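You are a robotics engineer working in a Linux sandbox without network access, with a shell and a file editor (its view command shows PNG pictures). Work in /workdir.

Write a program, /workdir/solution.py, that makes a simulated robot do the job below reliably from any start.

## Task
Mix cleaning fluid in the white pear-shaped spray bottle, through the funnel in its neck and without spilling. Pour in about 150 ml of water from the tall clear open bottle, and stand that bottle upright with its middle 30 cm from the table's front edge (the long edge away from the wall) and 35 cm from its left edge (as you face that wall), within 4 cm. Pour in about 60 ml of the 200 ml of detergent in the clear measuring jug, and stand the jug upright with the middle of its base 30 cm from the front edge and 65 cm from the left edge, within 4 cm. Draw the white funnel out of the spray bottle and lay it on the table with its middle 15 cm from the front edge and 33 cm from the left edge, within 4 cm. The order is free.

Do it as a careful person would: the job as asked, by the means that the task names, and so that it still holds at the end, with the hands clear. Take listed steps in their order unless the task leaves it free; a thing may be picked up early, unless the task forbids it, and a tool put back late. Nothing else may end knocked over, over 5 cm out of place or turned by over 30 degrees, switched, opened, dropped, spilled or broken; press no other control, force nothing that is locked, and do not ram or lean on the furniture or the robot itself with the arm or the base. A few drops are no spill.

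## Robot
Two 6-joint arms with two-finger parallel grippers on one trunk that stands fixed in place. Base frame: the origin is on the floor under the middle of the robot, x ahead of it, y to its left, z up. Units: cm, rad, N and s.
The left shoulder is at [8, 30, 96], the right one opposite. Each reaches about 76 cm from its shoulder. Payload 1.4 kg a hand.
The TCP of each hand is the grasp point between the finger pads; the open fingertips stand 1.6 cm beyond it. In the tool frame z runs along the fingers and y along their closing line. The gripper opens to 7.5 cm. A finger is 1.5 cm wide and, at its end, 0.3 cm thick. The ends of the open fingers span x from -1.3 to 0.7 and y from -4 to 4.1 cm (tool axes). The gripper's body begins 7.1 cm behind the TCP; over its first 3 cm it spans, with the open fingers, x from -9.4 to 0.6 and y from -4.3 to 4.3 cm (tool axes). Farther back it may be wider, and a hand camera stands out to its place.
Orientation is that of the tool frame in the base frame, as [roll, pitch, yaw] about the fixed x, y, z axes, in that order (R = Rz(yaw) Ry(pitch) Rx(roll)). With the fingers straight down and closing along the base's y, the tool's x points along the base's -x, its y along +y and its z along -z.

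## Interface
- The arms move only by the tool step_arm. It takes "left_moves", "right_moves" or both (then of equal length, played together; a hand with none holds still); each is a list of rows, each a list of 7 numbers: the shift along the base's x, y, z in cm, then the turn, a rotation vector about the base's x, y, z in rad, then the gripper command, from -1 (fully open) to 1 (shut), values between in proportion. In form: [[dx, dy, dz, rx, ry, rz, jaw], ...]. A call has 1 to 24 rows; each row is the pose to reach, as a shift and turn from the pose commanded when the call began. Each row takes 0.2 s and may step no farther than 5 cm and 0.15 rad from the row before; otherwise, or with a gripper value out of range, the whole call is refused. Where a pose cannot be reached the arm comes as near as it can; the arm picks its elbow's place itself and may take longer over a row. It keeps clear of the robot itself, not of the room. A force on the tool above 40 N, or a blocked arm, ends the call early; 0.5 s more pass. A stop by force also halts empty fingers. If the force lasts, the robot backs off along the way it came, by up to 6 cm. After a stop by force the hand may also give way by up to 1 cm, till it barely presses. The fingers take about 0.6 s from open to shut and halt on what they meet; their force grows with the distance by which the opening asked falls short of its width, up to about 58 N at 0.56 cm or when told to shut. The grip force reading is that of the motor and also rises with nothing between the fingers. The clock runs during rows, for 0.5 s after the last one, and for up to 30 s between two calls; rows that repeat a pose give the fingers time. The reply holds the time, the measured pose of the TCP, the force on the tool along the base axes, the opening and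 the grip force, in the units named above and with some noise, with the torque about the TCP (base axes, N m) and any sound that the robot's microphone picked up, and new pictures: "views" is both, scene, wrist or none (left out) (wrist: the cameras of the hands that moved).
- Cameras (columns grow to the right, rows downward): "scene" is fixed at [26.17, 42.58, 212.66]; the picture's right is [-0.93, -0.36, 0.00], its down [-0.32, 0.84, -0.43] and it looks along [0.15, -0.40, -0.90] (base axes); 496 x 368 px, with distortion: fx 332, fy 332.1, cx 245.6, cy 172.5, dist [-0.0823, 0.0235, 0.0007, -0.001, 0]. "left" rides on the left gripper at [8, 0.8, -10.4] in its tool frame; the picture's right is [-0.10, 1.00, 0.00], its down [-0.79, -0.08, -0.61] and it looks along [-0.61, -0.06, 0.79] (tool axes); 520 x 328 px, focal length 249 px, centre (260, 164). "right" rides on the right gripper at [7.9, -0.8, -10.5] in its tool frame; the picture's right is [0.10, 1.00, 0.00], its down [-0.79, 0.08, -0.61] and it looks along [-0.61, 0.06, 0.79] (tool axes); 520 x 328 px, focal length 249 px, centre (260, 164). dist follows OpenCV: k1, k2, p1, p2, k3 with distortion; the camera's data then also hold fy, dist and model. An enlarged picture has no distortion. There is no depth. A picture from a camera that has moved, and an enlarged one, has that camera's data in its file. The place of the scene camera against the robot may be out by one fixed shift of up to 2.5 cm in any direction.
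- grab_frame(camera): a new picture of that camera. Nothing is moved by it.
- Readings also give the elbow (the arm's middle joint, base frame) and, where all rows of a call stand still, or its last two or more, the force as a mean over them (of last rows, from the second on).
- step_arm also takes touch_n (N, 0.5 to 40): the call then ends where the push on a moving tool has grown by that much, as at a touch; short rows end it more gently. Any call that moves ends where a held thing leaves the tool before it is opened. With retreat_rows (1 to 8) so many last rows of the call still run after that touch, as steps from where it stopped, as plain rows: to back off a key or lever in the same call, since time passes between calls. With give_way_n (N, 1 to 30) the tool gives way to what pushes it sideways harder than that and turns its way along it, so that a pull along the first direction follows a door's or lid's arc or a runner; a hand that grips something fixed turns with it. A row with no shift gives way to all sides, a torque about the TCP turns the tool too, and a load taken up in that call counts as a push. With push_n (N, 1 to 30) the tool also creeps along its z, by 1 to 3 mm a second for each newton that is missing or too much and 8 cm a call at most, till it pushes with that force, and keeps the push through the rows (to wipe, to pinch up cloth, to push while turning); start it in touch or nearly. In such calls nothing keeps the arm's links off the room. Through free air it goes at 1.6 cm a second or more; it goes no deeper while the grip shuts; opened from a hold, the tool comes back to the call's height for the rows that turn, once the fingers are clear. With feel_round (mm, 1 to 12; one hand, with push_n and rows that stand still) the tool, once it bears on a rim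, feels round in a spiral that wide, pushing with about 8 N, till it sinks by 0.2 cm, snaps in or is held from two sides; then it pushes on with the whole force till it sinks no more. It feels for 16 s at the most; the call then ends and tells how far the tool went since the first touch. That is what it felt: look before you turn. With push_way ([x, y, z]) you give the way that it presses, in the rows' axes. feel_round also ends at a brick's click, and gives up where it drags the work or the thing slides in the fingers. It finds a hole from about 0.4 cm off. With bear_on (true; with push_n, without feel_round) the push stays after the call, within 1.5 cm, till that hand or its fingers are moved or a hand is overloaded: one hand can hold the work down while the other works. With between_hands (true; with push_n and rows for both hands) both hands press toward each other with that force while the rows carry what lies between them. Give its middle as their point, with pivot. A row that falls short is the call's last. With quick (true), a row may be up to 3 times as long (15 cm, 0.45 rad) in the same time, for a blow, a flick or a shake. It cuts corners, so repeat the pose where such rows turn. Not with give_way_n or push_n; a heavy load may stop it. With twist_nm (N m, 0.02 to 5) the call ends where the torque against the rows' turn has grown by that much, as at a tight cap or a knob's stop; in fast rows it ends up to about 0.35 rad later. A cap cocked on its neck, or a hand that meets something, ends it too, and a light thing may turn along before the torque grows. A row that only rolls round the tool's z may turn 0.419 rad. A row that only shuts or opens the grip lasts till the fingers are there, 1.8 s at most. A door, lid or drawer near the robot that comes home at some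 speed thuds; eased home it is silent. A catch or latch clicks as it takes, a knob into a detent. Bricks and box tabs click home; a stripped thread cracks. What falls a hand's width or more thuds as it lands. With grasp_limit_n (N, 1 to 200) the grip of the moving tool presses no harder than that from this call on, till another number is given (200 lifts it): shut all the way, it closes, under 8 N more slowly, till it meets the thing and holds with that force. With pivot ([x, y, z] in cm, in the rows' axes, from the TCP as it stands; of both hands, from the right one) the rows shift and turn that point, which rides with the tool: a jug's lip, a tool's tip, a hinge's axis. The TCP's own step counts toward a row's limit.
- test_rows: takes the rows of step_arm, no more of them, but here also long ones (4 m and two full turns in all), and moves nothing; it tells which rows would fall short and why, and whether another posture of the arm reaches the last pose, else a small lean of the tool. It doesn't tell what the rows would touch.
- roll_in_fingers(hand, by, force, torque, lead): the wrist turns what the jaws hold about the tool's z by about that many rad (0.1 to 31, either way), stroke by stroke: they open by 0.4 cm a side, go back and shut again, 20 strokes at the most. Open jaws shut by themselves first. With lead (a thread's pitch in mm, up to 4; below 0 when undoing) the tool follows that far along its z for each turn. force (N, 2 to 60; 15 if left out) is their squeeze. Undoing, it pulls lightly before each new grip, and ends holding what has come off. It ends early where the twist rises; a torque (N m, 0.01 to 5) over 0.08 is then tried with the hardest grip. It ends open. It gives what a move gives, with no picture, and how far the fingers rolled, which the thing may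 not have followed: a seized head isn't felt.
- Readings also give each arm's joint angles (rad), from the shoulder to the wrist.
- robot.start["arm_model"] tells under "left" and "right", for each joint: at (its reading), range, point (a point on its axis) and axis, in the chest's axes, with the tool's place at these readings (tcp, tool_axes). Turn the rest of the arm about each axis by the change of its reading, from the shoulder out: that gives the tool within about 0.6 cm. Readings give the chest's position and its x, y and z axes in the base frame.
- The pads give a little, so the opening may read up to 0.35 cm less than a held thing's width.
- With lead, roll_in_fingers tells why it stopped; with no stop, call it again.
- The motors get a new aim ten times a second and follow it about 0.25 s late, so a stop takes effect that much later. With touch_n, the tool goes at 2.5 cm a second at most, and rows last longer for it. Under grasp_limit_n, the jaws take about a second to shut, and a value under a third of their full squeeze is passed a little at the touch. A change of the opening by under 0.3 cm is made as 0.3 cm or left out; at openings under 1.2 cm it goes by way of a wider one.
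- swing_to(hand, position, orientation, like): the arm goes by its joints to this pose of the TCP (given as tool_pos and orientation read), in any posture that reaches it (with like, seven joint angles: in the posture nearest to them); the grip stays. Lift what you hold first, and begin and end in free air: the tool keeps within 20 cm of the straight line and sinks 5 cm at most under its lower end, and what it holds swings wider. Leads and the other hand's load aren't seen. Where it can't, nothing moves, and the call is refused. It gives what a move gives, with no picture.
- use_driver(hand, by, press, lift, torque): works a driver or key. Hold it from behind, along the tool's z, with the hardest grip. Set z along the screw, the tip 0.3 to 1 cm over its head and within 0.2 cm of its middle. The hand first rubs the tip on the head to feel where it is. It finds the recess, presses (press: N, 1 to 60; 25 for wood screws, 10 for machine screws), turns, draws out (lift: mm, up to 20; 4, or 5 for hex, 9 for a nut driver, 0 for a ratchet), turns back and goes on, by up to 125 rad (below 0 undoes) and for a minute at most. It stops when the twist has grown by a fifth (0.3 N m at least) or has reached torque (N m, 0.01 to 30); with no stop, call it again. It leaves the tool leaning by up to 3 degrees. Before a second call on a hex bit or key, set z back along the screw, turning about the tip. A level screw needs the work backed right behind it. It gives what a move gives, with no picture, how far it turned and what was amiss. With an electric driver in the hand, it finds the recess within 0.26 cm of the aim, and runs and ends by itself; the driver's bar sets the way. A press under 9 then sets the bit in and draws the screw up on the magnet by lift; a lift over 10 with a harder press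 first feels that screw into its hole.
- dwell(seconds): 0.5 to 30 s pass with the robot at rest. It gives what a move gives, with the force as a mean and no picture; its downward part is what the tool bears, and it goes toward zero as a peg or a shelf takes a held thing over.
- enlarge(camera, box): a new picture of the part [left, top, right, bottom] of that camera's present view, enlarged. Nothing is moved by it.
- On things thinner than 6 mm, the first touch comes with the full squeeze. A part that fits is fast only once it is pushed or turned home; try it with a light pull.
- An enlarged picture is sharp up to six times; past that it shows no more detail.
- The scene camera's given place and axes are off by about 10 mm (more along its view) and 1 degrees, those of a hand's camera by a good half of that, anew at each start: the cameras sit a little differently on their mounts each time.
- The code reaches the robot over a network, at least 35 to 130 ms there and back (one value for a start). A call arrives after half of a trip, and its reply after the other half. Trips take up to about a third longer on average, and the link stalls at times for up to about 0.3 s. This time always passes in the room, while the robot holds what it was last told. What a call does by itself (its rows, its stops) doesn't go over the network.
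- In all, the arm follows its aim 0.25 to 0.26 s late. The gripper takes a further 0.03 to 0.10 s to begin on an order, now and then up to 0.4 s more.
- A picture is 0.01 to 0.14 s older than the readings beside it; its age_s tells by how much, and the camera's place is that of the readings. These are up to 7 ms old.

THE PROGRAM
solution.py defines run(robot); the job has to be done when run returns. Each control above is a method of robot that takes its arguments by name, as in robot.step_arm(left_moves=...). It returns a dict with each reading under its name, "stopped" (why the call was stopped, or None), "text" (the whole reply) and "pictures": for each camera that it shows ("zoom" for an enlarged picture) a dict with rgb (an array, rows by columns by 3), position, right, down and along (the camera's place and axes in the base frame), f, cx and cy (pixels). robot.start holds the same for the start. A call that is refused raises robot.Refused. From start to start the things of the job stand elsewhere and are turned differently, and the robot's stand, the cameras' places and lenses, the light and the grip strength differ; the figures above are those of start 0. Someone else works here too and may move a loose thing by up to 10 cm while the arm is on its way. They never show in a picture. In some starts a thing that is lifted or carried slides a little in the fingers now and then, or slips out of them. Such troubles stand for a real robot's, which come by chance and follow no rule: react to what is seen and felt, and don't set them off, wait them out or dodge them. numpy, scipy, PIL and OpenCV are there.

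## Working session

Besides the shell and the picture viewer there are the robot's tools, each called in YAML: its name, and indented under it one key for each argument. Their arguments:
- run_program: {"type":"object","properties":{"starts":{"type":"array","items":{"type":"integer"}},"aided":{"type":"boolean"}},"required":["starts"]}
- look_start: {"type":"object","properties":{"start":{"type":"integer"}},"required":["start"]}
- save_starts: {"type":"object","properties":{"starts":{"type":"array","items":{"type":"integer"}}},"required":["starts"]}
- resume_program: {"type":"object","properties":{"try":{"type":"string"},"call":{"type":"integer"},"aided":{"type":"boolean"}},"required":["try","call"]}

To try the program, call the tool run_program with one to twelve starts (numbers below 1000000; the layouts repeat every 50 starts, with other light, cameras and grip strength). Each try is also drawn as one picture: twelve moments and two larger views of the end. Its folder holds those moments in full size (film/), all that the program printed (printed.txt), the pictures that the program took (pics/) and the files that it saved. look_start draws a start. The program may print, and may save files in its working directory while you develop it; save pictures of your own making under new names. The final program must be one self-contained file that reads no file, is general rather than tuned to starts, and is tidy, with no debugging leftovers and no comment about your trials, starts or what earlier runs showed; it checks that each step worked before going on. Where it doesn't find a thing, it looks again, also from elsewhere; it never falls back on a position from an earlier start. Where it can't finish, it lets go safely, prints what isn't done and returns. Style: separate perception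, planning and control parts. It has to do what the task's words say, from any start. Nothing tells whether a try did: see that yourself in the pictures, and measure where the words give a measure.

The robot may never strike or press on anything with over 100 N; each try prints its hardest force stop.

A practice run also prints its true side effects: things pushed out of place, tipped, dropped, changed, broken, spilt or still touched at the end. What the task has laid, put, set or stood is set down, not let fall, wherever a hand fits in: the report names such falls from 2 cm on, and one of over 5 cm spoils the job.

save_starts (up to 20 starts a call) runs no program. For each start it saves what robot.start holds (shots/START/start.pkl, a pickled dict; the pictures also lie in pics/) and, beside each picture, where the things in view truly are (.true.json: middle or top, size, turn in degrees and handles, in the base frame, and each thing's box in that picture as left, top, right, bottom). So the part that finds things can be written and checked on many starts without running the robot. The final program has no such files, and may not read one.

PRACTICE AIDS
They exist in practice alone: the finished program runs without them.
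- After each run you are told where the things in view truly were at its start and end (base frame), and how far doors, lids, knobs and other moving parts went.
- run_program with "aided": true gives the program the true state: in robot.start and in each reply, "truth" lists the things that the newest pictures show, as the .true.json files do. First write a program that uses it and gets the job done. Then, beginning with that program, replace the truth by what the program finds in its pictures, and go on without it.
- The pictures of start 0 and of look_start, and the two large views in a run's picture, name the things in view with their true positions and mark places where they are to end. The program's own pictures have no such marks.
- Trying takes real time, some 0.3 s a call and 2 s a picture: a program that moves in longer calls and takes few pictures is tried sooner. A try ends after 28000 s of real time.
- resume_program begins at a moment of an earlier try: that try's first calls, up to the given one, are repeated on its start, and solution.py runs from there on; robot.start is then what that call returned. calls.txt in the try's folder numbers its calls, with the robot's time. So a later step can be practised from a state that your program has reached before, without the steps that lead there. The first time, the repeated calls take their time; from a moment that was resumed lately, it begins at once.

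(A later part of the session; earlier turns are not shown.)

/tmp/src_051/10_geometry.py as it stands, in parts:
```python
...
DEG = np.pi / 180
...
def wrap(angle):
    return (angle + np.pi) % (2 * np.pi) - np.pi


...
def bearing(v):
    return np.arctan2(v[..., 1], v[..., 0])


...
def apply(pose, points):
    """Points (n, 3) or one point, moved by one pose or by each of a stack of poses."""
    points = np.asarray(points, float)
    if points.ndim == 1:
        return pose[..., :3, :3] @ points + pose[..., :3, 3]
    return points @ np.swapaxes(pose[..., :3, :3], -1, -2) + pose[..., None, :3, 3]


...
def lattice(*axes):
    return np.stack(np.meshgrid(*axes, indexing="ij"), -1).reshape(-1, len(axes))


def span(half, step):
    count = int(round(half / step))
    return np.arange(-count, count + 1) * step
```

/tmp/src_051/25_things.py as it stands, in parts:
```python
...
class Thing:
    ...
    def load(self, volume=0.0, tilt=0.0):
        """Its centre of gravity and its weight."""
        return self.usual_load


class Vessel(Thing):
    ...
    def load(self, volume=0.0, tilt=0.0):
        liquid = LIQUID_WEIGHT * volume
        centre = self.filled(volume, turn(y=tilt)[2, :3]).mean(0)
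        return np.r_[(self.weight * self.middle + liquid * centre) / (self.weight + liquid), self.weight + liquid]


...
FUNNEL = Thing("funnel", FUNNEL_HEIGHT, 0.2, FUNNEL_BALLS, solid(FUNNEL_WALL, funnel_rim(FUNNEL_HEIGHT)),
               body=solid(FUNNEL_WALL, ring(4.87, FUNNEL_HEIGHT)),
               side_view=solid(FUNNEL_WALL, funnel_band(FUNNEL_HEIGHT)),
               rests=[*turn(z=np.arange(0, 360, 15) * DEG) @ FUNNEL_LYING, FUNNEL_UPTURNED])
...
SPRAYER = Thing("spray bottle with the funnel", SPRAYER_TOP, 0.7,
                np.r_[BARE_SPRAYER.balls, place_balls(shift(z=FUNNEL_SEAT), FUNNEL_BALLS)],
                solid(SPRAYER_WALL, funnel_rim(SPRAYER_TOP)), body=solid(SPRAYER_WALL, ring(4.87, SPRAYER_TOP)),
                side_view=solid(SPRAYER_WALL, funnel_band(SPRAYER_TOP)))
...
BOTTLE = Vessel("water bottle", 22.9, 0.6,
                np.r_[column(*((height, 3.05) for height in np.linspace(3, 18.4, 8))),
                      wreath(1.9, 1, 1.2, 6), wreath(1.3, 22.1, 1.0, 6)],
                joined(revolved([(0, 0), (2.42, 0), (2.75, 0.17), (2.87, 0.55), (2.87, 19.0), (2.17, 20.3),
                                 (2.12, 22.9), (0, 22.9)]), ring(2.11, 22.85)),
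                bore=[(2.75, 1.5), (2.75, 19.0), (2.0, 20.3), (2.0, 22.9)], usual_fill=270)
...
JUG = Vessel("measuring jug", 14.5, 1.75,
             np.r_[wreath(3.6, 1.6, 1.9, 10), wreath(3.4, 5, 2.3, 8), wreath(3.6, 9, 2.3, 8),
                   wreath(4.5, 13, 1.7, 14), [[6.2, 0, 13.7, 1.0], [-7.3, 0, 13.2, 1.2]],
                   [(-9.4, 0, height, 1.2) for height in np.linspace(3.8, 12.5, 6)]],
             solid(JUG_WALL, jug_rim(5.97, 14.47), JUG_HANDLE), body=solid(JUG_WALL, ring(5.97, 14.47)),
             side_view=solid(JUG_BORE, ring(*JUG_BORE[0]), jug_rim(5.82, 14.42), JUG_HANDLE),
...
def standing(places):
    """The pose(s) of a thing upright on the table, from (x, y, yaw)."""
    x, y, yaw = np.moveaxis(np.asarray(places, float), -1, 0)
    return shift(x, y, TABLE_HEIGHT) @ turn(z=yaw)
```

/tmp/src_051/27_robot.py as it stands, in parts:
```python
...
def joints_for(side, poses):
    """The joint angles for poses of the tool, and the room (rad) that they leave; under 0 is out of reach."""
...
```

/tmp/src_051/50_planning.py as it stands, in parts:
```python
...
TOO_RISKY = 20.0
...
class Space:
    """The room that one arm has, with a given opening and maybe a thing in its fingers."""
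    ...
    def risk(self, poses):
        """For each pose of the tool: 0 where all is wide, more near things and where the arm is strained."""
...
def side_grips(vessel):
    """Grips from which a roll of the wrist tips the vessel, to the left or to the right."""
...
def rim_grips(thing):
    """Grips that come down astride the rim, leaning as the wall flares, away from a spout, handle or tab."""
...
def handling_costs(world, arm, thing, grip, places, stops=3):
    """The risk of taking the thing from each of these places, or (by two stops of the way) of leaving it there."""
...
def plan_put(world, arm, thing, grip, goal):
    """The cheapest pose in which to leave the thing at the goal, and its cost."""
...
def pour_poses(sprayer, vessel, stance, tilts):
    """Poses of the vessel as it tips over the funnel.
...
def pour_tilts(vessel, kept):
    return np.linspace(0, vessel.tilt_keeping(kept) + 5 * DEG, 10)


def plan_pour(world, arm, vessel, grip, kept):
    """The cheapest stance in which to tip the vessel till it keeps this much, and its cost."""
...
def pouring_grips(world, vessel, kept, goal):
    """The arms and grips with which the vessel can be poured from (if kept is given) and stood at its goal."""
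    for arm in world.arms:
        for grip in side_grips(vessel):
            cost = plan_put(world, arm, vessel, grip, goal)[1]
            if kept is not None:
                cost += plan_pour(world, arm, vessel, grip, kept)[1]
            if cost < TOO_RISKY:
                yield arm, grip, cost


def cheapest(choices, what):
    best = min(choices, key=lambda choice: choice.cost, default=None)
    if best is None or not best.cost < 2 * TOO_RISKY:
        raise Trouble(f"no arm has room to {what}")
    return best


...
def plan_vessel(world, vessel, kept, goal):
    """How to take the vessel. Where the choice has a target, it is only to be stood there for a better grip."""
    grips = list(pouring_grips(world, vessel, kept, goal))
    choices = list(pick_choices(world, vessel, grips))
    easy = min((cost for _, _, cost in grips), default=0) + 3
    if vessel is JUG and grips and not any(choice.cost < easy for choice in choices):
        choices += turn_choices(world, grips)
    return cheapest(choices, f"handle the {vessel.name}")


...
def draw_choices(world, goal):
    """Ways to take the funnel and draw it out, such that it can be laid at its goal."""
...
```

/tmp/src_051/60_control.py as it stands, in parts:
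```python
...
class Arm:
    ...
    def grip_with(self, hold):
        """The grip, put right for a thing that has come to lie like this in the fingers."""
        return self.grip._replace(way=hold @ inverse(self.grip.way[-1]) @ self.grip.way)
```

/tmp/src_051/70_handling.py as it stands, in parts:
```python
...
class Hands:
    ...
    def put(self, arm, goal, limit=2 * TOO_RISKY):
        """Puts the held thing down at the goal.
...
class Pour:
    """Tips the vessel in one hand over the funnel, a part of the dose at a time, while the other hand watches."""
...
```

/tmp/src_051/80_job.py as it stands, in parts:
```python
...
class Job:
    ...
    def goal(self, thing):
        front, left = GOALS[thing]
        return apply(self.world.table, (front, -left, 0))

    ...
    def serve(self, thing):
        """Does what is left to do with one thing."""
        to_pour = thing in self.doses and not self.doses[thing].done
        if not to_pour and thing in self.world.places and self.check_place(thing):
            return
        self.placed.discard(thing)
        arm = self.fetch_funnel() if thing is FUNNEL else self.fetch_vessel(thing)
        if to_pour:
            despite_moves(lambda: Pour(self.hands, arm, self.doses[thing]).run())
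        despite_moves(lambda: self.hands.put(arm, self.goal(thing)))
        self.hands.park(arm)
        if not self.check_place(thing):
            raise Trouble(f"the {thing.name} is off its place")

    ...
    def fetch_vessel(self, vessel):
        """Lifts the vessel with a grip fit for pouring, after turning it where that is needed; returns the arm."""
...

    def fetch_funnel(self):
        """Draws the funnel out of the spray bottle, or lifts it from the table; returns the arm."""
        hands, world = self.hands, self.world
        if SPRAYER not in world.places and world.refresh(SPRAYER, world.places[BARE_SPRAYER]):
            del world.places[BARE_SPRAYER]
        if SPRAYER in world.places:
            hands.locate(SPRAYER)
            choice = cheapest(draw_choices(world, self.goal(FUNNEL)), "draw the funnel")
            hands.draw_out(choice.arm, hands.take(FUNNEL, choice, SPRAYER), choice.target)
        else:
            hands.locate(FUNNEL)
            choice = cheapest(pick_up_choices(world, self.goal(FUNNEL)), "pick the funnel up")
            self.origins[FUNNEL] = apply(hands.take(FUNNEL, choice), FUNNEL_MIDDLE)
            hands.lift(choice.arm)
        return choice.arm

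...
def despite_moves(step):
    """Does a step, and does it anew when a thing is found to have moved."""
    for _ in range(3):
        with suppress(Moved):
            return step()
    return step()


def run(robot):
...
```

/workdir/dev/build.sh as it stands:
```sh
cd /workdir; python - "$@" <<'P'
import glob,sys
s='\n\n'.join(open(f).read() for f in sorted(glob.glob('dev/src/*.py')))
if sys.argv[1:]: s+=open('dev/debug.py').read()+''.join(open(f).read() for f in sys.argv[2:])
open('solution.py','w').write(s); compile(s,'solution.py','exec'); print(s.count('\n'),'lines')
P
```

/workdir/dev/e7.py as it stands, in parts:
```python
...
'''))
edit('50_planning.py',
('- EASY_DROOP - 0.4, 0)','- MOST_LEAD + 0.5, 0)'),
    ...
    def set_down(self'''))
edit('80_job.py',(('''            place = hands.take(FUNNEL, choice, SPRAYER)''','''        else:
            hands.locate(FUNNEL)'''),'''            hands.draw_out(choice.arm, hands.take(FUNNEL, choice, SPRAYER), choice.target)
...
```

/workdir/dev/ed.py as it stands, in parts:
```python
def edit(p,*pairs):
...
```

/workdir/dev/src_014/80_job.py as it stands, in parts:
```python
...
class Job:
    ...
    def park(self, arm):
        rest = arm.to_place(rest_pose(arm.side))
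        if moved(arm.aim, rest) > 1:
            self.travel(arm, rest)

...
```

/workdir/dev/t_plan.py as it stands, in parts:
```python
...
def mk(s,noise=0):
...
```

```bash
cd /workdir/dev; cat src/27_robot.py; python - <<'E'
import glob,json,collections
c=collections.Counter()
for f in glob.glob('/workdir/shots/*/pics/*scene*.true.json'):
    s=int(f.split('/')[3])
    d=json.load(open(f)); d=d if isinstance(d,list) else d.get('things',d)
    if s<50:
        for t in d:
            if 'table' in str(t.get('name','')): c[tuple(t.get('top',t.get('middle')))]+=1
print(c)
E
```

```text
# ----------------------------------------------------------------------------------------------
# Models: the robot
# ----------------------------------------------------------------------------------------------

SIDES = {"left": 1, "right": -1}
FULL_OPENING = 7.5
FINGER_EDGE = [(-3.86, 0, -3), (-0.65, 0, 1.62), (0.6, 0, 1.6), (0.6, 0.26, 1.6), (0.63, 0.72, -1.13),
               (0.78, 2.11, -4.8)]


def finger_outline(side):
    """What a hand's camera sees of its open fingers, in the tool's frame. The hands mirror each other."""
    finger = np.array(FINGER_EDGE) + [0, FULL_OPENING / 2, 0]
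    heel = [(1.12, -5.79, -6.3), (-0.4, -5.79, -6.3)]
    carrier = [(1.12, 2.3, -6.5), (1.12, 0.34, -6.5), (1.12, 0.34, -7.1)]
    return joined(*(curve(np.array(edge) * [1, SIDES[side], 1], 0.15)
                    for edge in (finger, finger * [1, -1, 1], heel, carrier)))


def gripper_blocks(opening):
    """The corners of convex blocks that cover the fingers and their rails, in the tool's frame."""
    heel = lattice([-9.4, 1.15], [0, 2.2], [-6.3])
    tip, root = (np.array(corners) + [0, opening / 2, 0] for corners
                 in (FINGER_EDGE[:5], [*FINGER_EDGE[:3], *FINGER_EDGE[4:], (0.8, 2.35, -5.4), *heel]))
    return [tip, root, tip * [1, -1, 1], root * [1, -1, 1], lattice([-9, 1.2], [-6.2, 6.2], [-6.5, -10])]


SHOULDER = np.array([6.0, 30.0, 96.0])      # on the left arm's first axis
SHOULDER_OFFSET, UPPER_ARM, FOREARM, WRIST_LINK, ELBOW_KINK = 2.0, 26.4, 25.23, 7.4, 0.24
WRIST = np.array([-4.4, 0.0, -16.62])       # where the last two axes meet, in the tool's frame
JOINT_RANGES = np.array([(-2.0, 2.0), (-1.536, 1.536), (0.0, 3.054), (-1.536, 1.536), (-1.536, 1.536), (-2.059, 2.059)])
STIFFNESS = np.array([8000, 8000, 8000, 1000, 1000, 1000.0])    # N cm / rad
SINKING = np.array([0, 1, 1, 1, 0, 0]) / 115                    # turns of the joints that lower the tool by 1 cm
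MOST_LEAD = 4.4     # an arm that ends a move 5 cm short of its command counts as blocked


def shoulder_of(side):
    return SHOULDER * [1, SIDES[side], 1]


def joints_for(side, poses):
    """The joint angles for poses of the tool, and the room (rad) that they leave; under 0 is out of reach."""
    x, z = poses[..., :3, 0], poses[..., :3, 2]
    wrist = apply(poses, WRIST) - shoulder_of(side)
    swing = bearing(wrist)
    out, across = heading(swing), heading(swing + np.pi / 2)
    rise = np.arctan2(z[..., 2], dot(z, out))
    under = np.sin(rise)[..., None] * out - np.cos(rise)[..., None] * UP
    far = dot(wrist, out) - SHOULDER_OFFSET - WRIST_LINK * np.cos(rise)
    high = wrist[..., 2] - WRIST_LINK * np.sin(rise)
    bend = np.arccos(np.clip((far ** 2 + high ** 2 - UPPER_ARM ** 2 - FOREARM ** 2) / (2 * UPPER_ARM * FOREARM), -1, 1))
    lean = np.arctan2(far, high) - np.arctan2(FOREARM * np.sin(bend), UPPER_ARM + FOREARM * np.cos(bend))
    joints = np.stack([swing, lean, bend + ELBOW_KINK, np.pi / 2 - lean - bend - ELBOW_KINK - rise,
                       np.arcsin(np.clip(dot(z, across), -1, 1)),
                       np.arctan2(dot(np.cross(under, x), z), dot(under, x))], -1)
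    room = np.minimum(joints - JOINT_RANGES[:, 0], JOINT_RANGES[:, 1] - joints).min(-1)
    return joints, np.minimum(room, (UPPER_ARM + FOREARM - np.hypot(far, high)) / 15)


def skeleton(side, joints):
    """For joint angles: a point on each axis, each axis, and the tool's pose."""
    swing, lean, elbow, nod, wave, roll = np.moveaxis(joints, -1, 0)
    first = make_pose(shoulder_of(side)) @ turn(z=swing)
    second = first @ shift(SHOULDER_OFFSET) @ turn(y=lean)
    third = second @ shift(z=UPPER_ARM) @ turn(y=elbow - ELBOW_KINK)
    fourth = third @ shift(z=FOREARM) @ turn(y=nod + ELBOW_KINK)
    fifth = fourth @ shift(z=WRIST_LINK) @ turn(x=-wave)
    points = np.stack([frame[..., :3, 3] for frame in (first, second, third, fourth, fifth, fifth)], -2)
    axes = np.stack([first[..., :3, 2], *[first[..., :3, 1]] * 3, -fifth[..., :3, 0], fifth[..., :3, 2]], -2)
    return points, axes, fifth @ turn(z=roll) @ make_pose(-WRIST)


def sag(side, joints, load):
    """How far the joints give under a load: (x, y, z) in the tool's frame, and the weight."""
    points, axes, tool = skeleton(side, joints)
    centre = (tool @ make_pose(load[..., :3]))[..., None, :3, 3]
    return load[..., 3:] * dot(axes, np.cross(centre - points, -UP)) / STIFFNESS


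def droop(side, joints, load):
    """Where that takes the tool, from where it is told to be."""
    told, sunk = (skeleton(side, each)[2][..., :3, 3] for each in (joints, joints + sag(side, joints, load)))
    return sunk - told


def hand_balls(opening):
    finger = np.array([(-0.3, 0, 0.4, 1.2), (-1.2, 0, -2, 1.8), (-1, 0.4, -5, 2.0), (-4.3, 0.4, -5.5, 2.0),
                       (-7.6, 0.2, -7.3, 2.0)]) + [0, opening / 2, 0, 0]
    half = np.r_[finger, [(-1.2, 2.6, -8.3, 2.3), (-4.4, 2.6, -8.3, 2.3), (-7.4, 2.6, -8.3, 2.2)]]
    motor = [(-4.4, 0, -11.5, 3.4), (-4.4, 0, -16, 4.2), (-8.5, 0, -16.6, 3.5)]
    camera = [(1.5, 0, -12.2, 2.0), (5.3, 0, -12.2, 1.8), (9.1, 0, -11.7, 1.8)]
    return np.r_[half, half * [1, -1, 1, 1], motor, camera]


def arm_balls(side, joints):
    """Balls that fill the links of an arm, without its hand."""
    points = skeleton(side, joints)[0]
    shares = np.linspace(0.2, 1, 5)[:, None]
    centres = np.concatenate([points[..., k, None, :] * (1 - shares) + points[..., k + 1, None, :] * shares
                              for k in (1, 2)], -2)
    radii = np.array([5, 5, 5, 5.5, 7.5, 7, 6, 5, 4.5, 4.5])[:, None]
    return np.concatenate([centres, np.broadcast_to(radii, centres[..., :1].shape)], -1)
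Counter({(74.5, -15.0, 92.0): 25, (69.5, -10.0, 92.0): 6, (69.5, -15.0, 92.0): 3, (69.5, -20.0, 92.0): 2, (74.5, -25.0, 92.0): 2, (74.5, -35.0, 92.0): 1, (74.5, -20.0, 92.0): 1, (84.5, -5.0, 92.0): 1})
```

```bash
cd /workdir/dev; cat t_plan.py; cat w.py | head -60; cat src/60_control.py
```

```text
import sys,time; sys.path.insert(0,'/workdir/dev')
import core
from core import *
class Fake:
    def __init__(s,st): s.start=pickle.load(open(f'/workdir/shots/{st}/start.pkl','rb'))
def setpose(a,T):
    a.link.readings[a.side+'_tool_pos']=T[:3,3]; a.link.readings[a.side+'_orientation']=Rotation.from_matrix(T[:3,:3]).as_euler('xyz'); a.goal=a.sent=T
def mk(s,noise=0):
    f=Link(Fake(s%50)); arms=[Arm(f,h) for h in SIDES]; w=World(f,arms); tr=truth(s); rng=np.random.default_rng(s)
    for a in arms: setpose(a,rest_pose(a.side)); a.bias=noise*rng.normal(0,1,6)*[.7,.7,.6,3.5*DEG,3.5*DEG,.7*DEG]
    w.table=standing([*(tr['T'][:2]+[-40.5,60]),0]); w.places={SPRAYER:tr['S'],JUG:tr['J'],BOTTLE:tr['W']}
    if s>=100:
        t=[SPRAYER,JUG,BOTTLE][rng.integers(3)]
        for _ in range(50):
            p=make_pose(heading(rng.uniform(0,6.3))*rng.uniform(6,10))@w.places[t]
            if clearance(place_balls(p,t.balls)[None],w.balls(t,*arms))[0]>1 and p[0,3]>w.table[0,3]+8: w.places[t]=p; w.note=t.name[0]+str((p[:2,3]).round()); break
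    w.clutter=place_balls(w.table,np.c_[lattice([30,32.5,35],[-84,-87,-90],[2]),[2.5]*9]); return w,arms
az=lambda p:bearing(p[:3,2])/DEG
def dr(c,v,poses): return droop(c.arm.side,joints_for(c.arm.side,c.arm.to_reading(poses@c.grip.way[-1]))[0],place_balls(inverse(c.grip.way[-1]),v.usual_load[None])[0]).max()
def one(s):
    w,arms=mk(s,s>=50); G={BOTTLE:apply(w.table,(30,-35,0)),JUG:apply(w.table,(30,-65,0)),FUNNEL:apply(w.table,(15,-33,0))}; t0=time.time(); o='%2d '%s+getattr(w,'note',''); R={}
    try:
        for v,kept in((BOTTLE,120),(JUG,140)):
            for k in range(4):
                c=plan_vessel(w,v,kept,G[v])
                if c.target is None: break
                o+=' | turn %s %.1f d%.1f'%(c.arm.side[0],c.cost,dr(c,v,c.place)); w.places[v]=c.target; R['turn']=dr(c,v,c.place)
            d,cp=plan_pour(w,c.arm,v,c.grip,kept); p,cq=plan_put(w,c.arm,v,c.grip,G[v]); n=v.name[0]
            R[n+'take']=dr(c,v,c.place); R[n+'pour']=dr(c,v,pour_poses(w.places[SPRAYER],v,d,pour_tilts(v,v.usual_fill))); R[n+'cost']=c.cost
            o+=' | %s %s %.1f d%.1f pour%d %.1f d%.1f put %.1f'%(n,c.arm.side[0],c.cost-cp-cq,R[n+'take'],np.round(wrap(d)/DEG)[0],cp,R[n+'pour'],cq); w.places[v]=p
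        c=cheapest(draw_choices(w,G[FUNNEL]),'funnel'); p,cq=plan_put(w,c.arm,FUNNEL,c.grip,G[FUNNEL]); R['fcost']=c.cost
        o+=' | F %s %.1f put %.1f'%(c.arm.side[0],c.cost-cq,cq)
    except (Trouble,ValueError) as e: o+=' !! '+str(e)
    R['time']=time.time()-t0
    return o,R
if __name__=='__main__':
    from multiprocessing import Pool
    if 'STRAIN' in os.environ: core.STRAIN=float(os.environ['STRAIN'])
    res=Pool(os.cpu_count()).map(one,[s for s in range(int(sys.argv[1]),int(sys.argv[2])) if s%50<40])
    for o,R in res:
        if '!!' in o or os.environ.get('ALL'): print(o)
    for k in sorted({k for _,R in res for k in R}): x=[R[k] for _,R in res if k in R]; print(k,len(x),np.percentile(x,[0,50,80,90,100]))
import re,glob,sys
for d in sorted(glob.glob('/workdir/runs/%s_start*/debug.txt'%sys.argv[1])):
    out=[]; first=False
    for l in open(d):
        if 'stance' in l: first=True
        if m:=re.search(r'watch %s #\d+ q\S+?/(\S+?)/(\S+) in tool \[(.*?)\]'%sys.argv[2],l):
            v=[float(x) for x in m[3].split()]
            out.append('|' if first else '%d(%.1f,%.1f)'%(100*(float(m[1])-float(m[2])),v[0],v[2]) if abs(v[0])+abs(v[2])/2>0.3 else '.'); first=False
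    print(d.split('/')[-2],' '.join(out))
# ----------------------------------------------------------------------------------------------
# Control: one arm
# ----------------------------------------------------------------------------------------------


class Link:
    """Passes calls on to the robot and keeps its newest readings, since a hand at rest still creeps."""

    def __init__(self, robot):
        self.robot = robot
        self.start, self.readings = robot.start, dict(robot.start)

    def call(self, control, **arguments):
        try:
            reply = getattr(self.robot, control)(**arguments)
        except self.robot.Refused as refusal:
            raise Trouble(f"the robot refused {control}: {refusal}") from None
        self.readings.update(reply)
        return reply


class Arm:
    """One arm. Its joints are soft, so every command leads its goal by what the load will pull it down."""

    ROW_SHIFT, ROW_TURN, ROW_WEIGHT = 3.2, 0.11, 0.9    # the most that one row changes at full pace
    ROWS = 23
    MOST_TRIM = np.array([2.0] * 3 + [0.07] * 3)
    MOST_FRICTION = 25.0

    def __init__(self, link, side):
        self.link, self.side = link, side
        self.camera = HandCamera(link, side)
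        self.bias = np.zeros(6)                 # shift and turn of the hand, from its reading to its place
        self.sighted_at = None                  # the reading at which the bias was last found
        self.held = self.grip = None            # the thing in the fingers, and how it was taken
        self.hold = None                        # the tool's pose in that thing's frame
        self.lost = None                        # the thing that has just slipped out of them
        self.load = np.zeros(4)                 # centre of gravity in the tool's frame, and weight
        self.trim = np.zeros(6)                 # what is added to the commands against friction
        self.friction = 1.0                     # how far it has been seen to trail, beyond its droop
        self.by_joints = False                  # whether this load is carried by swings instead of rows
        self.kept_back = []                     # commands that go out with the next ones
        self.jaw = -1.0
        self.goal = self.sent = self.reading    # what the arm should read, and what it was told for that

    @property
    def reading(self):
        return reading_pose(self.link.readings, self.side)

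    @property
    def opening(self):
        return self.link.readings[self.side + "_gripper_width"]

    @property
    def firm(self):
        """Whether the fingers have the held thing by the part that they took."""
        return bool(self.held) and self.opening > self.grip.widths[0]

    def to_place(self, readings):
        return nudge(self.bias, readings[..., :3, 3]) @ readings

    def to_reading(self, poses):
        return nudge(-self.bias, poses[..., :3, 3]) @ poses

    @property
    def pose(self):
        """Where the tool is."""
        return self.to_place(self.reading)

    @property
    def aim(self):
        """Where the tool is meant to be."""
        return self.to_place(self.goal)

    @property
    def eye(self):
        """Where the hand's camera is."""
        return self.pose @ self.camera.mount

    @property
    def held_place(self):
        return self.pose @ inverse(self.hold)

    def balls(self, pose=None):
        pose = self.pose if pose is None else pose
        links = arm_balls(self.side, joints_for(self.side, self.to_reading(pose))[0]) + np.r_[self.bias[:2], 0, 0]
        return np.r_[place_balls(pose, hand_balls(self.opening)), links]

    def _lead(self, readings, loads):
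        """The commands for these goals, kept just inside of what the joints can do."""
        joints, _ = joints_for(self.side, nudge(self.trim, readings[..., :3, 3]) @ readings)
        joints = np.clip(joints - sag(self.side, joints, loads), *(JOINT_RANGES + [0.015, -0.015]).T)
        joints[..., 2] = np.maximum(joints[..., 2], ELBOW_KINK + 0.2)
        return skeleton(self.side, joints)[2]

    def _send(self, commands, **options):
        """Splits the commands into rows and calls that the robot accepts."""
        commands, self.kept_back = [self.sent, *self.kept_back, *commands], []
        poses = [pose for start, end in zip(commands, commands[1:]) for pose in between(start, end, 4.8, 0.14)]
        while poses:
            count = 3 if self.by_joints else self.ROWS
            part, poses = poses[:count], poses[count:]
            if not self.by_joints:
                self._step(part, **options)
            if self.by_joints:
                self._swing(part[-1])

    def _step(self, commands, **options):
        """Sends rows. Under a heavy load, a last one takes back the part of the lead that friction holds anyway.

        An arm with much play may count as blocked by its droop alone. If nothing is in its way, it goes on by swings.
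        """
        end, (joints, _), firm = commands[-1], joints_for(self.side, commands[-1]), self.firm
        sinks = np.linalg.norm(droop(self.side, joints, self.load))
        slack = min(sinks + self.friction - MOST_LEAD, 2.0)
        commands = commands + [skeleton(self.side, joints + slack * SINKING)[2]] * bool(slack > 0)
        rows = [[*map(float, difference(command, self.sent)), float(self.jaw)] for command in commands]
        reply = self.link.call("step_arm", **{self.side + "_moves": rows}, **options)
        self.sent = commands[-1]
        stop = reply.get("stopped") or "out of reach" * ("out of reach" in reply["text"])
        if sinks > 1.5 and "blocked" in stop and self._hangs_free(end, sinks + 4):
            self.by_joints, stop = True, ""
        elif sinks > 2.5 and not stop:
            self.friction = np.clip(moved(end, self.reading) - sinks, self.friction, 1.7)
        self._check(stop, firm)

    def _swing(self, command):
        """A short swing. The robot is not known to tell a blocked one, so it is checked here."""
        firm = self.firm
        stop = self._swing_to(command).get("stopped")
        self._check(stop or "something is in its way" * (not self._hangs_free(command, 3)), firm)

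    def _swing_to(self, command):
        reply = self.link.call("swing_to", hand=self.side, position=command[:3, 3].tolist(),
                               orientation=Rotation.from_matrix(command[:3, :3]).as_euler("xyz").tolist(),
                               like=self.link.readings[self.side + "_joint angles"])
        self.sent = command
        return reply

    def _hangs_free(self, command, lower):
        """Whether the force is only friction's, and the tool is between its command and this far under its droop."""
        sunk = droop(self.side, joints_for(self.side, command)[0], self.load)
        miss = (self.reading - command)[:3, 3] - sunk
        push = np.linalg.norm(self.link.readings[self.side + "_ft_force"])
        return push < self.MOST_FRICTION and np.hypot(*miss[:2]) < 2.5 and -lower < miss[2] < 1.5 - sunk[2]

    def _check(self, stop, was_firm):
        """Ends what is being done if the arm has stopped or the held thing has slipped."""
        thing = self.held
        if thing and self.opening < 0.7 * self.grip.widths[0]:
            self.lost, self.held, self.load, self.by_joints = thing, None, np.zeros(4), False
        if stop:
            self._stay()
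        if thing is not self.held or was_firm and not self.firm:
            raise Trouble(f"the {thing.name} slipped in the {self.side} hand")
        if stop:
            raise Stopped(f"the {self.side} arm stopped: {stop}")

    def _stay(self):
        """Rows count from the commanded pose, which a stop leaves unknown; this sets it anew where the hand is."""
        self.goal, self.sent, self.trim = self.reading, self.reading, np.zeros(6)
        with suppress(Trouble):
            self._swing_to(self._lead(self.goal, self.load))

    def move(self, poses, pace=1.0, loads=None, trimmed=False, pause=0):
        """Goes straight through these poses, easing in and out, while the load changes to those given.

        With a pause of some rows, the move is kept back, so that the next one follows it without delay.
        """
        self.trim = self.trim * trimmed
        knots = np.concatenate([[self.goal], self.to_reading(np.reshape(poses, (-1, 4, 4)))])
        loads = np.r_[[self.load], np.broadcast_to(self.load if loads is None else loads, (len(knots) - 1, 4))]
        steps = np.array([difference(end, start) for start, end in zip(knots, knots[1:])])
        efforts = np.max([np.linalg.norm(steps[:, :3], axis=1) / self.ROW_SHIFT,
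                          np.linalg.norm(steps[:, 3:], axis=1) / self.ROW_TURN,
                          np.abs(np.diff(loads[:, 3])) / self.ROW_WEIGHT], 0)
        times = np.r_[0, np.cumsum(efforts / pace + 1e-3)]
        calls = int(np.ceil(times[-1] / (self.ROWS - 2)))
        count = min(int(np.ceil(times[-1] / calls)) + 2, self.ROWS)
        speeds = np.tile(np.minimum(np.minimum(np.arange(count), np.arange(count)[::-1]) + 1, 3), calls)
        moments = np.minimum(np.cumsum(speeds) / speeds.sum(), 1) * times[-1]
        for part in moments.reshape(calls, count):
            values = np.stack([np.interp(part, times, column) for column in np.c_[knots[:, :3, 3], loads].T], -1)
            goals = make_pose(values[:, :3], Slerp(times, Rotation.from_matrix(knots[:, :3, :3]))(part).as_rotvec())
            if joints_for(self.side, goals)[1].min() < -0.12:
                raise Trouble(f"the {self.side} arm does not reach that far")
            self.goal, self.load = goals[-1], values[-1, 3:]
            self.kept_back += list(self._lead(goals, values[:, 3:]))
            if not pause:
                self._send([])
        self.kept_back += self.kept_back[-1:] * pause

    def settle(self, within=0.25):
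        """Makes up for what friction has left between the tool and its goal."""
        for _ in range(3):
            miss = difference(self.goal, self.reading)
            if np.linalg.norm(miss[:3]) + 5 * np.linalg.norm(miss[3:]) < within:
                return
            if np.linalg.norm(miss[:3]) > 3.5:
                raise Trouble(f"something holds the {self.side} hand back")
            self.trim = np.clip(self.trim + miss, -self.MOST_TRIM, self.MOST_TRIM)
            self._send(between(self.sent, self._lead(self.goal, self.load)))

    def wait(self, seconds):
        self.link.call("dwell", seconds=seconds)

    def set_opening(self, opening):
        """The fingers take this opening during the next move."""
        self.jaw = 1 - 2 * opening / FULL_OPENING

    def shut(self, thing, grip, place):
        self.set_opening(0)
        self._send([self.sent] * 3, grasp_limit_n=grip.force)
        if not grip.widths[0] < self.opening < grip.widths[1]:
            raise Trouble(f"the fingers missed the {thing.name}")
        self.held, self.grip, self.hold = thing, grip, inverse(place) @ self.pose

    def note_slide(self, place):
        """Takes from a seen pose of the held thing as much as can come from its sliding between the pads."""
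        change = difference(inverse(self.pose) @ place @ self.hold, np.eye(4)) * [1, 0, 1, 0, 1, 0]
        change[4] *= abs(change[4]) > 5 * DEG
        self.hold = self.hold @ inverse(make_pose(change[:3], change[3:]))

    def let_go(self, opening):
        self.held = None
        self.set_opening(opening)
        with suppress(Trouble):
            self._send([self.sent] * 2)
        if self.opening < opening - 0.8:
            self._send([self.sent] * 2)

    def burden(self, volume=0.0, tilt=0.0):
        """The load that the held thing makes."""
        return place_balls(inverse(self.hold), self.held.load(volume, tilt)[None])[0]

    def grip_with(self, hold):
        """The grip, put right for a thing that has come to lie like this in the fingers."""
        return self.grip._replace(way=hold @ inverse(self.grip.way[-1]) @ self.grip.way)
```

```bash
cd /workdir/dev; sed -n '1,/^class Pour/p' src/70_handling.py
```

```text
# ----------------------------------------------------------------------------------------------
# Control: taking, leaving and pouring
# ----------------------------------------------------------------------------------------------

# A vessel that has slid or turned farther than this in the fingers is put down and taken anew.
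MOST_SLIDE = 1.8
MOST_TURN = 10 * DEG


class Hands:
    """What the two arms do among the things on the table."""

    def __init__(self, link):
        self.arms = [Arm(link, side) for side in SIDES]
        self.world = World(link, self.arms)

    def other(self, arm):
        return self.arms[arm is self.arms[0]]

    def get_ready(self):
        """Brings the hands out of the scene camera's view and finds where their cameras sit."""
        for arm in self.arms:
            start = arm.aim[:3, 3]
            arm.move([tool_pose(start + 3 * UP, bearing(start - shoulder_of(arm.side)), 60 * DEG), rest_pose(arm.side)])
            for swivel in (-15, 15, 0):
                if arm.camera.calibrate():
                    break
                arm.move(rest_pose(arm.side) @ turn(x=swivel * DEG))
            else:
                raise Trouble(f"the {arm.side} camera does not see its fingers")

    def travel(self, arm, goal):
        space = Space(self.world, arm, arm.opening, arm.held, arm.hold)
        arm.move(space.route(arm.aim, goal), 0.6 if arm.held else 1.0)

    def park(self, arm):
        rest = arm.to_place(rest_pose(arm.side))
        if moved(arm.aim, rest) > 1:
            self.travel(arm, rest)

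    def locate(self, thing):
        """Makes sure where a thing is: where it was, else anywhere on the table, else as seen from a hand."""
        world = self.world
        if thing in world.places and world.refresh(thing):
            return
        for arm in self.arms:
            self.park(arm)
        if thing in world.places and world.refresh(thing) or not world.survey([thing]):
            return
        for arm in [each for each in self.arms if not each.held]:
            arm.set_opening(FULL_OPENING)
            self.travel(arm, lookout_pose(arm.side, world.table))
            found = world.search(arm, thing)
            self.park(arm)
            if found:
                return
        raise Trouble(f"the {thing.name} was not found")

    def take(self, thing, choice, stand=None):
        """Takes the thing as chosen and returns where it was. If it sits in a stand, the two are seen as one."""
        world, arm, grip, stand = self.world, choice.arm, choice.grip, stand or thing
        seat = inverse(world.places[stand]) @ choice.place
        self.park(self.other(arm))
        arm.set_opening(grip.opening)
        self.travel(arm, choice.place @ grip.way[0])
        self._home_in(arm, stand, seat @ grip.way[0], 0.8)
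        trail = [arm.goal]
        try:
            arm.move(shift(z=np.array([0.8, 0])) @ world.places[stand] @ seat @ grip.way[1], 0.7, trimmed=True)
            arm.settle()
            self._home_in(arm, stand, seat @ grip.way[1], 0.4)
            place = world.places[stand] @ seat
            trail.insert(0, arm.goal)
            arm.move(place @ grip.way[1:], 0.4, trimmed=True)
            arm.settle()
            world.check_still()
            arm.shut(thing, grip, place)
        except Trouble:
            arm.let_go(grip.opening)
            arm.move(arm.to_place(np.array(trail)), 0.4)
            raise
        del world.places[stand]
        return place

    def _home_in(self, arm, thing, pose, within):
        """Looks at the thing and puts the hand right, till it has this pose in the thing's frame."""
        for _ in range(3):
            if self.world.sight(arm, thing) < within:
                return
            arm.move(self.world.places[thing] @ pose, 0.7, trimmed=True)
            arm.settle()

    def check_hold(self, arm):
        """Looks how the funnel has turned in the fingers; feels whether the bottle has slid down to its neck."""
        if arm.held is FUNNEL:
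            with suppress(Trouble):
                self.world.sight_held(arm)
        if arm.held is BOTTLE and not arm.firm:
            self.check_drop(arm, BOTTLE_NECK - arm.hold[2, 3])

    def check_drop(self, arm, drop):
        """Gives up a thing that has slid this far down. If the table all but bears it, it is stood right there."""
        thing = arm.held
        if drop > MOST_SLIDE:
            arm.note_slide(arm.held_place @ shift(z=-drop))
            if arm.held_place[2, 3] < TABLE_HEIGHT + 2.5 or not arm.firm:
                upright = standing([0, 0, bearing(arm.held_place[:3, 0])])
                self.set_down(arm, shift(*(arm.aim - upright @ arm.hold)[:2, 3]) @ upright)
            raise Trouble(f"the {thing.name} slid in the fingers")

    def lift(self, arm, volume=0.0):
        arm.move(shift(z=np.array([0.3, LIFT])) @ arm.aim, 0.6, arm.burden(volume))
        if arm.held is not FUNNEL:
            self.check_drop(arm, self.world.find_drop(arm))

    def draw_out(self, arm, seated, lean):
        """Draws the funnel up through the neck, by its stem's place, as it may have tilted in the fingers."""
        self.check_hold(arm)
        self.world.places[BARE_SPRAYER] = seated @ shift(z=-FUNNEL_SEAT)
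        astray = (apply(arm.held_place, 1.5 * UP) - apply(seated, 1.5 * UP)) * [1, 1, 0]
        arm.move(make_pose(-np.clip(astray, -2, 2)) @ draw_poses(seated, arm, lean) @ inverse(seated) @ arm.pose,
                 0.3, arm.burden())
        arm.settle(0.8)

    def set_down(self, arm, place):
        """Lowers the held thing till the table bears it, lets go and draws the fingers back."""
        arm.by_joints = False
        arm.move(shift(z=np.array([-0.4, -0.3])) @ place @ arm.hold, 0.3, [arm.load, arm.load * [1, 1, 1, 0]], True)
        for _ in range(3):
            early = (arm.reading - arm.goal)[2, 3]
            if -1.2 < early < 1.5:
                break
            arm.note_slide(shift(z=-early) @ arm.held_place)
            arm.move(shift(z=-0.3) @ place @ arm.hold, 0.3)
        away = place @ arm.grip_with(arm.hold).way[1]
        self.world.places[arm.held] = place
        arm.let_go(arm.grip.opening)
        arm.move(away, 0.4)

    def leave(self, arm, place):
        """Carries the held thing to this place and sets it down."""
        self.travel(arm, shift(z=LIFT) @ place @ arm.hold)
        self.check_hold(arm)
        self.world.check_still()
        arm.move(shift(z=1.5) @ place @ arm.hold, 0.4)
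        early = (arm.reading - arm.goal)[2, 3]
        if early > 2.2:
            arm.note_slide(shift(z=-early) @ arm.held_place)
        else:
            arm.settle(0.5)
        self.set_down(arm, place)

    def back_off(self, arm):
        """Draws the fingers back from a thing that has slipped out; a vessel is reckoned to stand under them."""
        thing, arm.lost = arm.lost, None
        if isinstance(thing, Vessel):
            self.world.places[thing] = standing([*arm.held_place[:2, 3], bearing(arm.held_place[:3, 0])])
        if thing:
            arm.move(arm.aim @ inverse(arm.grip.way[-1]) @ arm.grip.way[1], 0.4)

    def put(self, arm, goal, limit=2 * TOO_RISKY):
        """Puts the held thing down at the goal.

        With no limit to the risk, a thing that has turned too far for the hand to clear the table is set down leaning.
        """
        self.check_hold(arm)
        taken = arm.grip.way[-1]
        for share in [1] if limit < np.inf else [1, 0.6, 0.3, 0]:
            hold = nudge(share * difference(arm.hold, taken), taken[:3, 3]) @ taken
            place, cost = plan_put(self.world, arm, arm.held, arm.grip_with(hold), goal)
            if cost < limit:
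                arm.hold = hold
                return self.leave(arm, place)
        raise Trouble(f"there is no room to put the {arm.held.name} down")


class Pour:
```

```bash
cd /workdir/dev; cat core.py | head -30; cat > t_43.py <<'E'
from t_plan import *
w,arms=mk(43); G={BOTTLE:apply(w.table,(30,-35,0)),JUG:apply(w.table,(30,-65,0)),FUNNEL:apply(w.table,(15,-33,0))}
w.places[BOTTLE]=standing([72.7,19.9,0]); print(G, w.places[JUG][:3,3], w.places[SPRAYER][:3,3])
for a in arms:
    for i,g in enumerate(side_grips(JUG)):
        p,c=plan_put(w,a,JUG,g,G[JUG]); s,cp=plan_pour(w,a,JUG,g,140)
        print(a.side,i,'put',np.round(c,1),p[:2,3].round(1),round(bearing(p[:3,0])/DEG),'pour',np.round(s/DEG),np.round(cp,1))
        stances = lattice(np.arange(0, 360, 8), span(48, 6)) * DEG
        poses = pour_poses(w.places[SPRAYER], JUG, stances.T[..., None], pour_tilts(JUG, 140)) @ g.way[-1]
        room=joints_for(a.side,poses)[1]; k=room.min(1).argmax(); print('   best room',np.round(stances[k]/DEG),room[k].round(2))
        r=Space(w,a,1.1,JUG,g.way[-1]).risk(poses); k=r.max(1).argmin(); print('   best risk',np.round(stances[k]/DEG),r[k].round(1),room[k].round(2))
    print(a.side,'rim',min(handling_costs(w,a,JUG,g,w.places[JUG][None])[0] for g in rim_grips(JUG)), 'rimput', min(plan_put(w,a,JUG,g,G[JUG])[1] for g in rim_grips(JUG)))
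w.places[JUG]=standing([73,-10,0])
try:
    c=cheapest(draw_choices(w,G[FUNNEL]),'funnel'); print(c.cost,c.arm.side)
except Trouble as e: print(e)
E
python t_43.py
```

```text
import glob,pickle,json,os
for _f in sorted(glob.glob('/workdir/dev/src/*.py')): exec(compile(open(_f).read(),_f,'exec'))
np.set_printoptions(precision=2,suppress=True,linewidth=200)
def P_(d): return Picture(d['rgb'],d['f'],(d['cx'],d['cy']))
def campose(d):
    T=np.eye(4); U,_,V=np.linalg.svd(np.c_[d['right'],d['down'],d['along']]); T[:3,:3]=U@V; T[:3,3]=d['position']; return T
def truth(s):
    t={}
    for c in ('left','right','scene'): t.update({x['name']:x for x in json.load(open(f'/workdir/shots/{s%50}/pics/000_{c}.true.json'))['things']})
    j=t['measuring jug']; a=j['yaw']*DEG
    return dict(W=shift(*t['water bottle']['centre'][:2],92),S=shift(*t['spray bottle']['centre'][:2],92)@turn(z=t['funnel']['yaw']*DEG+np.pi),
      J=shift(*j['centre'][:2],92)@turn(z=a+np.pi)@shift(1.35),T=np.array(t['brown table']['top']))
def draw(pic,items,k=1,text='',crop=None):
    im=pic.rgb[:,:,::-1]; im=(np.clip(im/np.percentile(im,99.7),0,1)**.7*255).astype('u1'); im[pic.hidden>0,0]//=2
    im=cv2.resize(im,None,fx=k,fy=k,interpolation=cv2.INTER_CUBIC)
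    for (o,T),c in zip(items,[(0,255,0),(0,0,255),(0,255,255),(255,0,255)]*9):
        px=pic.project(apply(T,o(inverse(T)[:3,3])[0]))
        for u in (px+.5)*k-.5:
            if np.abs(u).max()<9999: cv2.circle(im,tuple(int(x) for x in np.rint(u*8)),5,c,-1,cv2.LINE_AA,3)
    if crop:
        c=((px.min(0)+px.max(0))/2*k); im=cv2.getRectSubPix(im,crop,tuple(map(float,c)))
    cv2.putText(im,text,(3,13),0,.45,(0,255,255)); return im
def sheet(ims,n,out='/workdir/dev/m.png',k=1):
    H=max(i.shape[0] for i in ims); W=max(i.shape[1] for i in ims)
    ims=[cv2.copyMakeBorder(i,0,H-i.shape[0],0,W-i.shape[1],0) for i in ims]
    while len(ims)%n: ims.append(ims[0]*0)
    cv2.imwrite(out,cv2.resize(np.vstack([np.hstack(ims[i:i+n]) for i in range(0,len(ims),n)]),None,fx=k,fy=k,interpolation=cv2.INTER_AREA))
def logs(pat):
    for d in sorted(glob.glob('/workdir/runs/'+pat),key=lambda d:(d.split('/')[-1][:3],int(d.split('start')[1].split('_')[0]))):
        if os.path.exists(d+'/log.pkl'): yield int(d.split('start')[1].split('_')[0]),pickle.load(open(d+'/log.pkl','rb'))
{<core.Vessel object at 0x7f01bd2ee270>: array([74., 20., 92.]), <core.Vessel object at 0x7f01bc565810>: array([ 74., -10.,  92.]), <core.Thing object at 0x7f01bd2edfd0>: array([59., 22., 92.])} [ 57.16 -21.49  92.  ] [62.6  7.7 92. ]
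left 0 put inf [ 74. -10.] 0 pour [ 56. -18.] 3.8
   best room [ 56. -36.] [0.47 0.46 0.46 0.46 0.45 0.43 0.46 0.49 0.5  0.45]
   best risk [ 56. -30.] [0.3 0.2 0.1 0.  0.  0.  0.1 0.4 0.2 0.3] [0.47 0.45 0.43 0.41 0.39 0.36 0.39 0.42 0.43 0.45]
left 1 put inf [ 74. -10.] 0 pour [272.  18.] 3.0
   best room [256.  36.] [0.4  0.4  0.41 0.42 0.42 0.42 0.46 0.5  0.52 0.54]
   best risk [272.  36.] [0.5 0.5 0.6 0.4 0.2 0.  0.1 0.5 0.2 0.6] [0.56 0.52 0.5  0.47 0.41 0.39 0.41 0.42 0.36 0.19]
left rim inf rimput inf
right 0 put 2.5 [ 72.5 -10. ] 60 pour [  0. -24.] inf
   best room [112. -42.] [0.06 0.08 0.09 0.11 0.11 0.1  0.11 0.12 0.12 0.12]
   best risk [112. -42.] [2.  1.8 1.5 1.2 1.2 1.3 1.3 1.6 1.3 1.2] [0.06 0.08 0.09 0.11 0.11 0.1  0.11 0.12 0.12 0.12]
right 1 put 2.5 [ 72.5 -10. ] -30 pour [  0. -24.] inf
   best room [320.  42.] [0.1  0.1  0.11 0.13 0.13 0.11 0.1  0.08 0.08 0.07]
   best risk [320.  42.] [1.3 1.3 1.2 1.  1.1 1.3 1.5 2.1 1.9 1.9] [0.1  0.1  0.11 0.13 0.13 0.11 0.1  0.08 0.08 0.07]
right rim 5.824169498222169e-07 rimput inf
1.7416959382274397 left
```

```bash
cd /workdir/dev; python - <<'E'
from ed import edit
edit('50_planning.py',('''    """The arms and grips with which the vessel can be poured from (if kept is given) and stood at its goal."""
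    for arm in world.arms:
        for grip in side_grips(vessel):
            cost = plan_put(world, arm, vessel, grip, goal)[1]
''','''    """The arms and grips with which the vessel can be poured from (if kept is given) and stood at the goal (if any)."""
    for arm in world.arms:
        for grip in side_grips(vessel):
            cost = 0.0 if goal is None else plan_put(world, arm, vessel, grip, goal)[1]
'''),('''    grips = list(pouring_grips(world, vessel, kept, goal))
''','''    grips = list(pouring_grips(world, vessel, kept, goal))
    if not grips and kept is not None:      # one hand pours, and the other takes it to its goal afterwards
        grips = list(pouring_grips(world, vessel, kept, None))
'''))
edit('80_job.py',('''            despite_moves(lambda: Pour(self.hands, arm, self.doses[thing]).run())
''','''            despite_moves(lambda: Pour(self.hands, arm, self.doses[thing]).run())
            arm = self.hand_over(arm)
'''),('''    def fetch_funnel(self):
''','''    def hand_over(self, arm):
        """If the arm does not reach its vessel's goal, it puts that back for the other; returns the arm that has it."""
        vessel = arm.held
        if plan_put(self.world, arm, vessel, arm.grip_with(arm.hold), self.goal(vessel))[1] < 2 * TOO_RISKY:
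            return arm
        despite_moves(lambda: self.hands.put(arm, self.origins[vessel]))
        self.hands.park(arm)
        return self.fetch_vessel(vessel)

    def fetch_funnel(self):
'''))
E
awk 'length>120' src/*.py
cat > t_plan2.py <<'E'
from t_plan import *
def one(s):
    w,arms=mk(s,s>=50); G={BOTTLE:apply(w.table,(30,-35,0)),JUG:apply(w.table,(30,-65,0)),FUNNEL:apply(w.table,(15,-33,0))}; o='%2d '%s+getattr(w,'note','')
    f=lambda p:'(%.0f,%.0f,%.0f)'%(*p[:2,3],bearing(p[:3,0])/DEG)
    try:
        for v,kept in((BOTTLE,120),(JUG,140)):
            for k in range(8):
                c=plan_vessel(w,v,kept,G[v]); n=v.name[0]
                if c.target is not None:
                    o+=' | turn %s %.1f %s'%(c.arm.side[0],c.cost,f(c.target)); w.places[v]=c.target; continue
                o+=' | %s %s %.1f'%(n,c.arm.side[0],c.cost)
                if kept: d,cp=plan_pour(w,c.arm,v,c.grip,kept); o+=' pour%s %.1f'%(np.round(wrap(d)/DEG),cp); kept=None
                p,cq=plan_put(w,c.arm,v,c.grip,G[v])
                if cq<40: w.places[v]=p; o+=' put %.1f'%cq; break
                p,cq=plan_put(w,c.arm,v,c.grip,w.places[v][:3,3]); w.places[v]=p; o+=' RELAY %.1f %s'%(cq,f(p))
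            else: o+=' !! loop'
        c=cheapest(draw_choices(w,G[FUNNEL]),'funnel'); o+=' | F %s %.1f'%(c.arm.side[0],c.cost)
    except (Trouble,ValueError) as e: o+=' !! '+str(e)
    return o
if __name__=='__main__':
    from multiprocessing import Pool
    for o in Pool(os.cpu_count()).map(one,eval(sys.argv[1])):
        if '!!' in o or 'RELAY' in o or os.environ.get('ALL'): print(o)
E
nproc; time ALL=1 python t_plan2.py "[43,93,143,193,243,293,343,393]"
```

```text
2
43  | w l 2.6 pour[-104.  -12.] 1.4 put 1.2 | turn r 9.1 (56,-13,-96) | m l 4.4 pour[-88.  18.] 2.9 RELAY 0.4 (56,-13,-80) | m r 2.5 put 2.5 | F l 1.7
93  | w l 1.7 pour[-88. -18.] 1.3 put 0.4 | turn r 8.0 (56,-13,-84) | m l 2.8 pour[-88.  12.] 2.3 RELAY 0.4 (56,-13,-80) | m r 3.2 put 3.2 | F l 1.1
143 s[62. -1.] | w l 6.6 pour[40.  6.] 4.0 put 2.5 | turn r 11.5 (56,-29,-120) | m r 5.9 pour[-40.  24.] 5.8 RELAY 0.0 (56,-29,-90) !! no arm has room to handle the measuring jug
193 m[ 66. -20.] | w l 2.8 pour[-104.  -12.] 1.4 put 1.3 | turn r 11.9 (56,-20,132) | m r 7.5 pour[104. -24.] 6.1 put 1.2 | F l 1.9
243 s[71.  5.] | w l 6.2 pour[-88.  -6.] 5.1 put 1.0 !! no arm has room to handle the measuring jug
293 w[54. 25.] | w l 2.8 pour[-104.  -12.] 1.4 put 1.4 | turn r 9.8 (56,-13,-84) | m l 4.6 pour[-88.  18.] 3.9 RELAY 0.5 (56,-13,-80) | m r 2.5 put 2.4 | F l 1.7
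343 w[67. 27.] | w l 2.7 pour[-104.  -12.] 1.5 put 1.2 | turn r 10.7 (56,-9,-84) | m l 5.3 pour[-88.  24.] 4.7 RELAY 0.4 (56,-9,-80) | m r 1.5 put 1.5 | F l 1.7
393 m[ 62. -28.] | w l 2.9 pour[-104.  -12.] 1.5 put 1.4 | turn r 13.0 (56,-16,-120) | m l 7.1 pour[-88.  24.] 4.7 RELAY 1.3 (56,-16,-80) | m r 3.5 put 3.5 | F l 1.7
real	0m28.828s
user	0m52.467s
sys	0m0.718s
```

```bash
cd /workdir; bash dev/build.sh dev
```

```text
2441 lines
```

run_program:
  starts: [43,93]

```text
start 43: the program ran to its end; ended at 570 s after 471 calls; force stops 0; side effects: none; picture: runs/053_start43/film.png
truly, at the start (base frame, cm): water bottle middle [61.8, 22.1, 103.4], turned -69.0 degrees; spray bottle middle [62.6, 7.7, 100.2], turned 171.0 degrees; brown table top [84.5, -5.0, 92.0], turned -90.0 degrees; measuring jug middle [58.5, -21.3, 99.2], turned 8.0 degrees; funnel middle [63.5, 7.6, 109.4], turned 171.0 degrees; spray head middle [75.3, -32.0, 93.5], turned to -0.0 degrees (shut 0.0, open 360.0)
truly, at the end (base frame, cm): water bottle middle [73.0, 19.8, 103.4], turned -69.0 degrees; spray bottle middle [62.8, 7.9, 100.2], turned 170.0 degrees; brown table top [84.5, -5.0, 92.0], turned -90.0 degrees; measuring jug middle [71.3, -9.4, 99.2], turned 157.0 degrees; funnel middle [59.8, 22.7, 94.2], turned 111.0 degrees
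truly, parts that move: spray head turns from 0 (shut) to 360 (open) degrees: -0 at the start, -0 to -0 on the way, -0 at the end; spray head trigger turns from 0 (shut) to 20 (open) degrees: -0 at the start, -0 to -0 on the way, -0 at the end; spray nozzle turns from 0 (shut) to 180 (open) degrees: 90 at the start, 90 to 90 on the way, 90 at the end
Trying again, as no arm has room to handle the measuring jug.
Poured about 149 ml of water.
Poured about 62 ml of detergent.
All done.

start 93: the program ran to its end; ended at 503 s after 432 calls; force stops 0; side effects: none; picture: runs/053_start93/film.png
truly, at the start (base frame, cm): water bottle middle [61.8, 22.1, 103.4], turned -69.0 degrees; spray bottle middle [62.6, 7.7, 100.2], turned 171.0 degrees; brown table top [84.5, -5.0, 92.0], turned -90.0 degrees; measuring jug middle [58.5, -21.3, 99.2], turned 8.0 degrees; funnel middle [63.5, 7.6, 109.4], turned 171.0 degrees; spray head middle [75.3, -32.0, 93.5], turned to -0.0 degrees (shut 0.0, open 360.0)
truly, at the end (base frame, cm): water bottle middle [72.3, 20.1, 103.4], turned -69.0 degrees; spray bottle middle [62.6, 7.7, 100.2], turned 170.0 degrees; brown table top [84.5, -5.0, 92.0], turned -90.0 degrees; measuring jug middle [70.1, -9.8, 99.2], turned 154.0 degrees; funnel middle [59.7, 21.8, 94.2], turned -163.0 degrees
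truly, parts that move: spray head turns from 0 (shut) to 360 (open) degrees: -0 at the start, -0 to -0 on the way, -0 at the end; spray head trigger turns from 0 (shut) to 20 (open) degrees: -0 at the start, -0 to -0 on the way, -0 at the end; spray nozzle turns from 0 (shut) to 180 (open) degrees: 90 at the start, 90 to 90 on the way, 90 at the end; dip tube turns from 0 (shut) to 60 (open) degrees: -0 at the start, -0 to -0 on the way, -0 at the end
Trying again, as no arm has room to handle the measuring jug.
Poured about 142 ml of water.
Poured about 60 ml of detergent.
All done.
```

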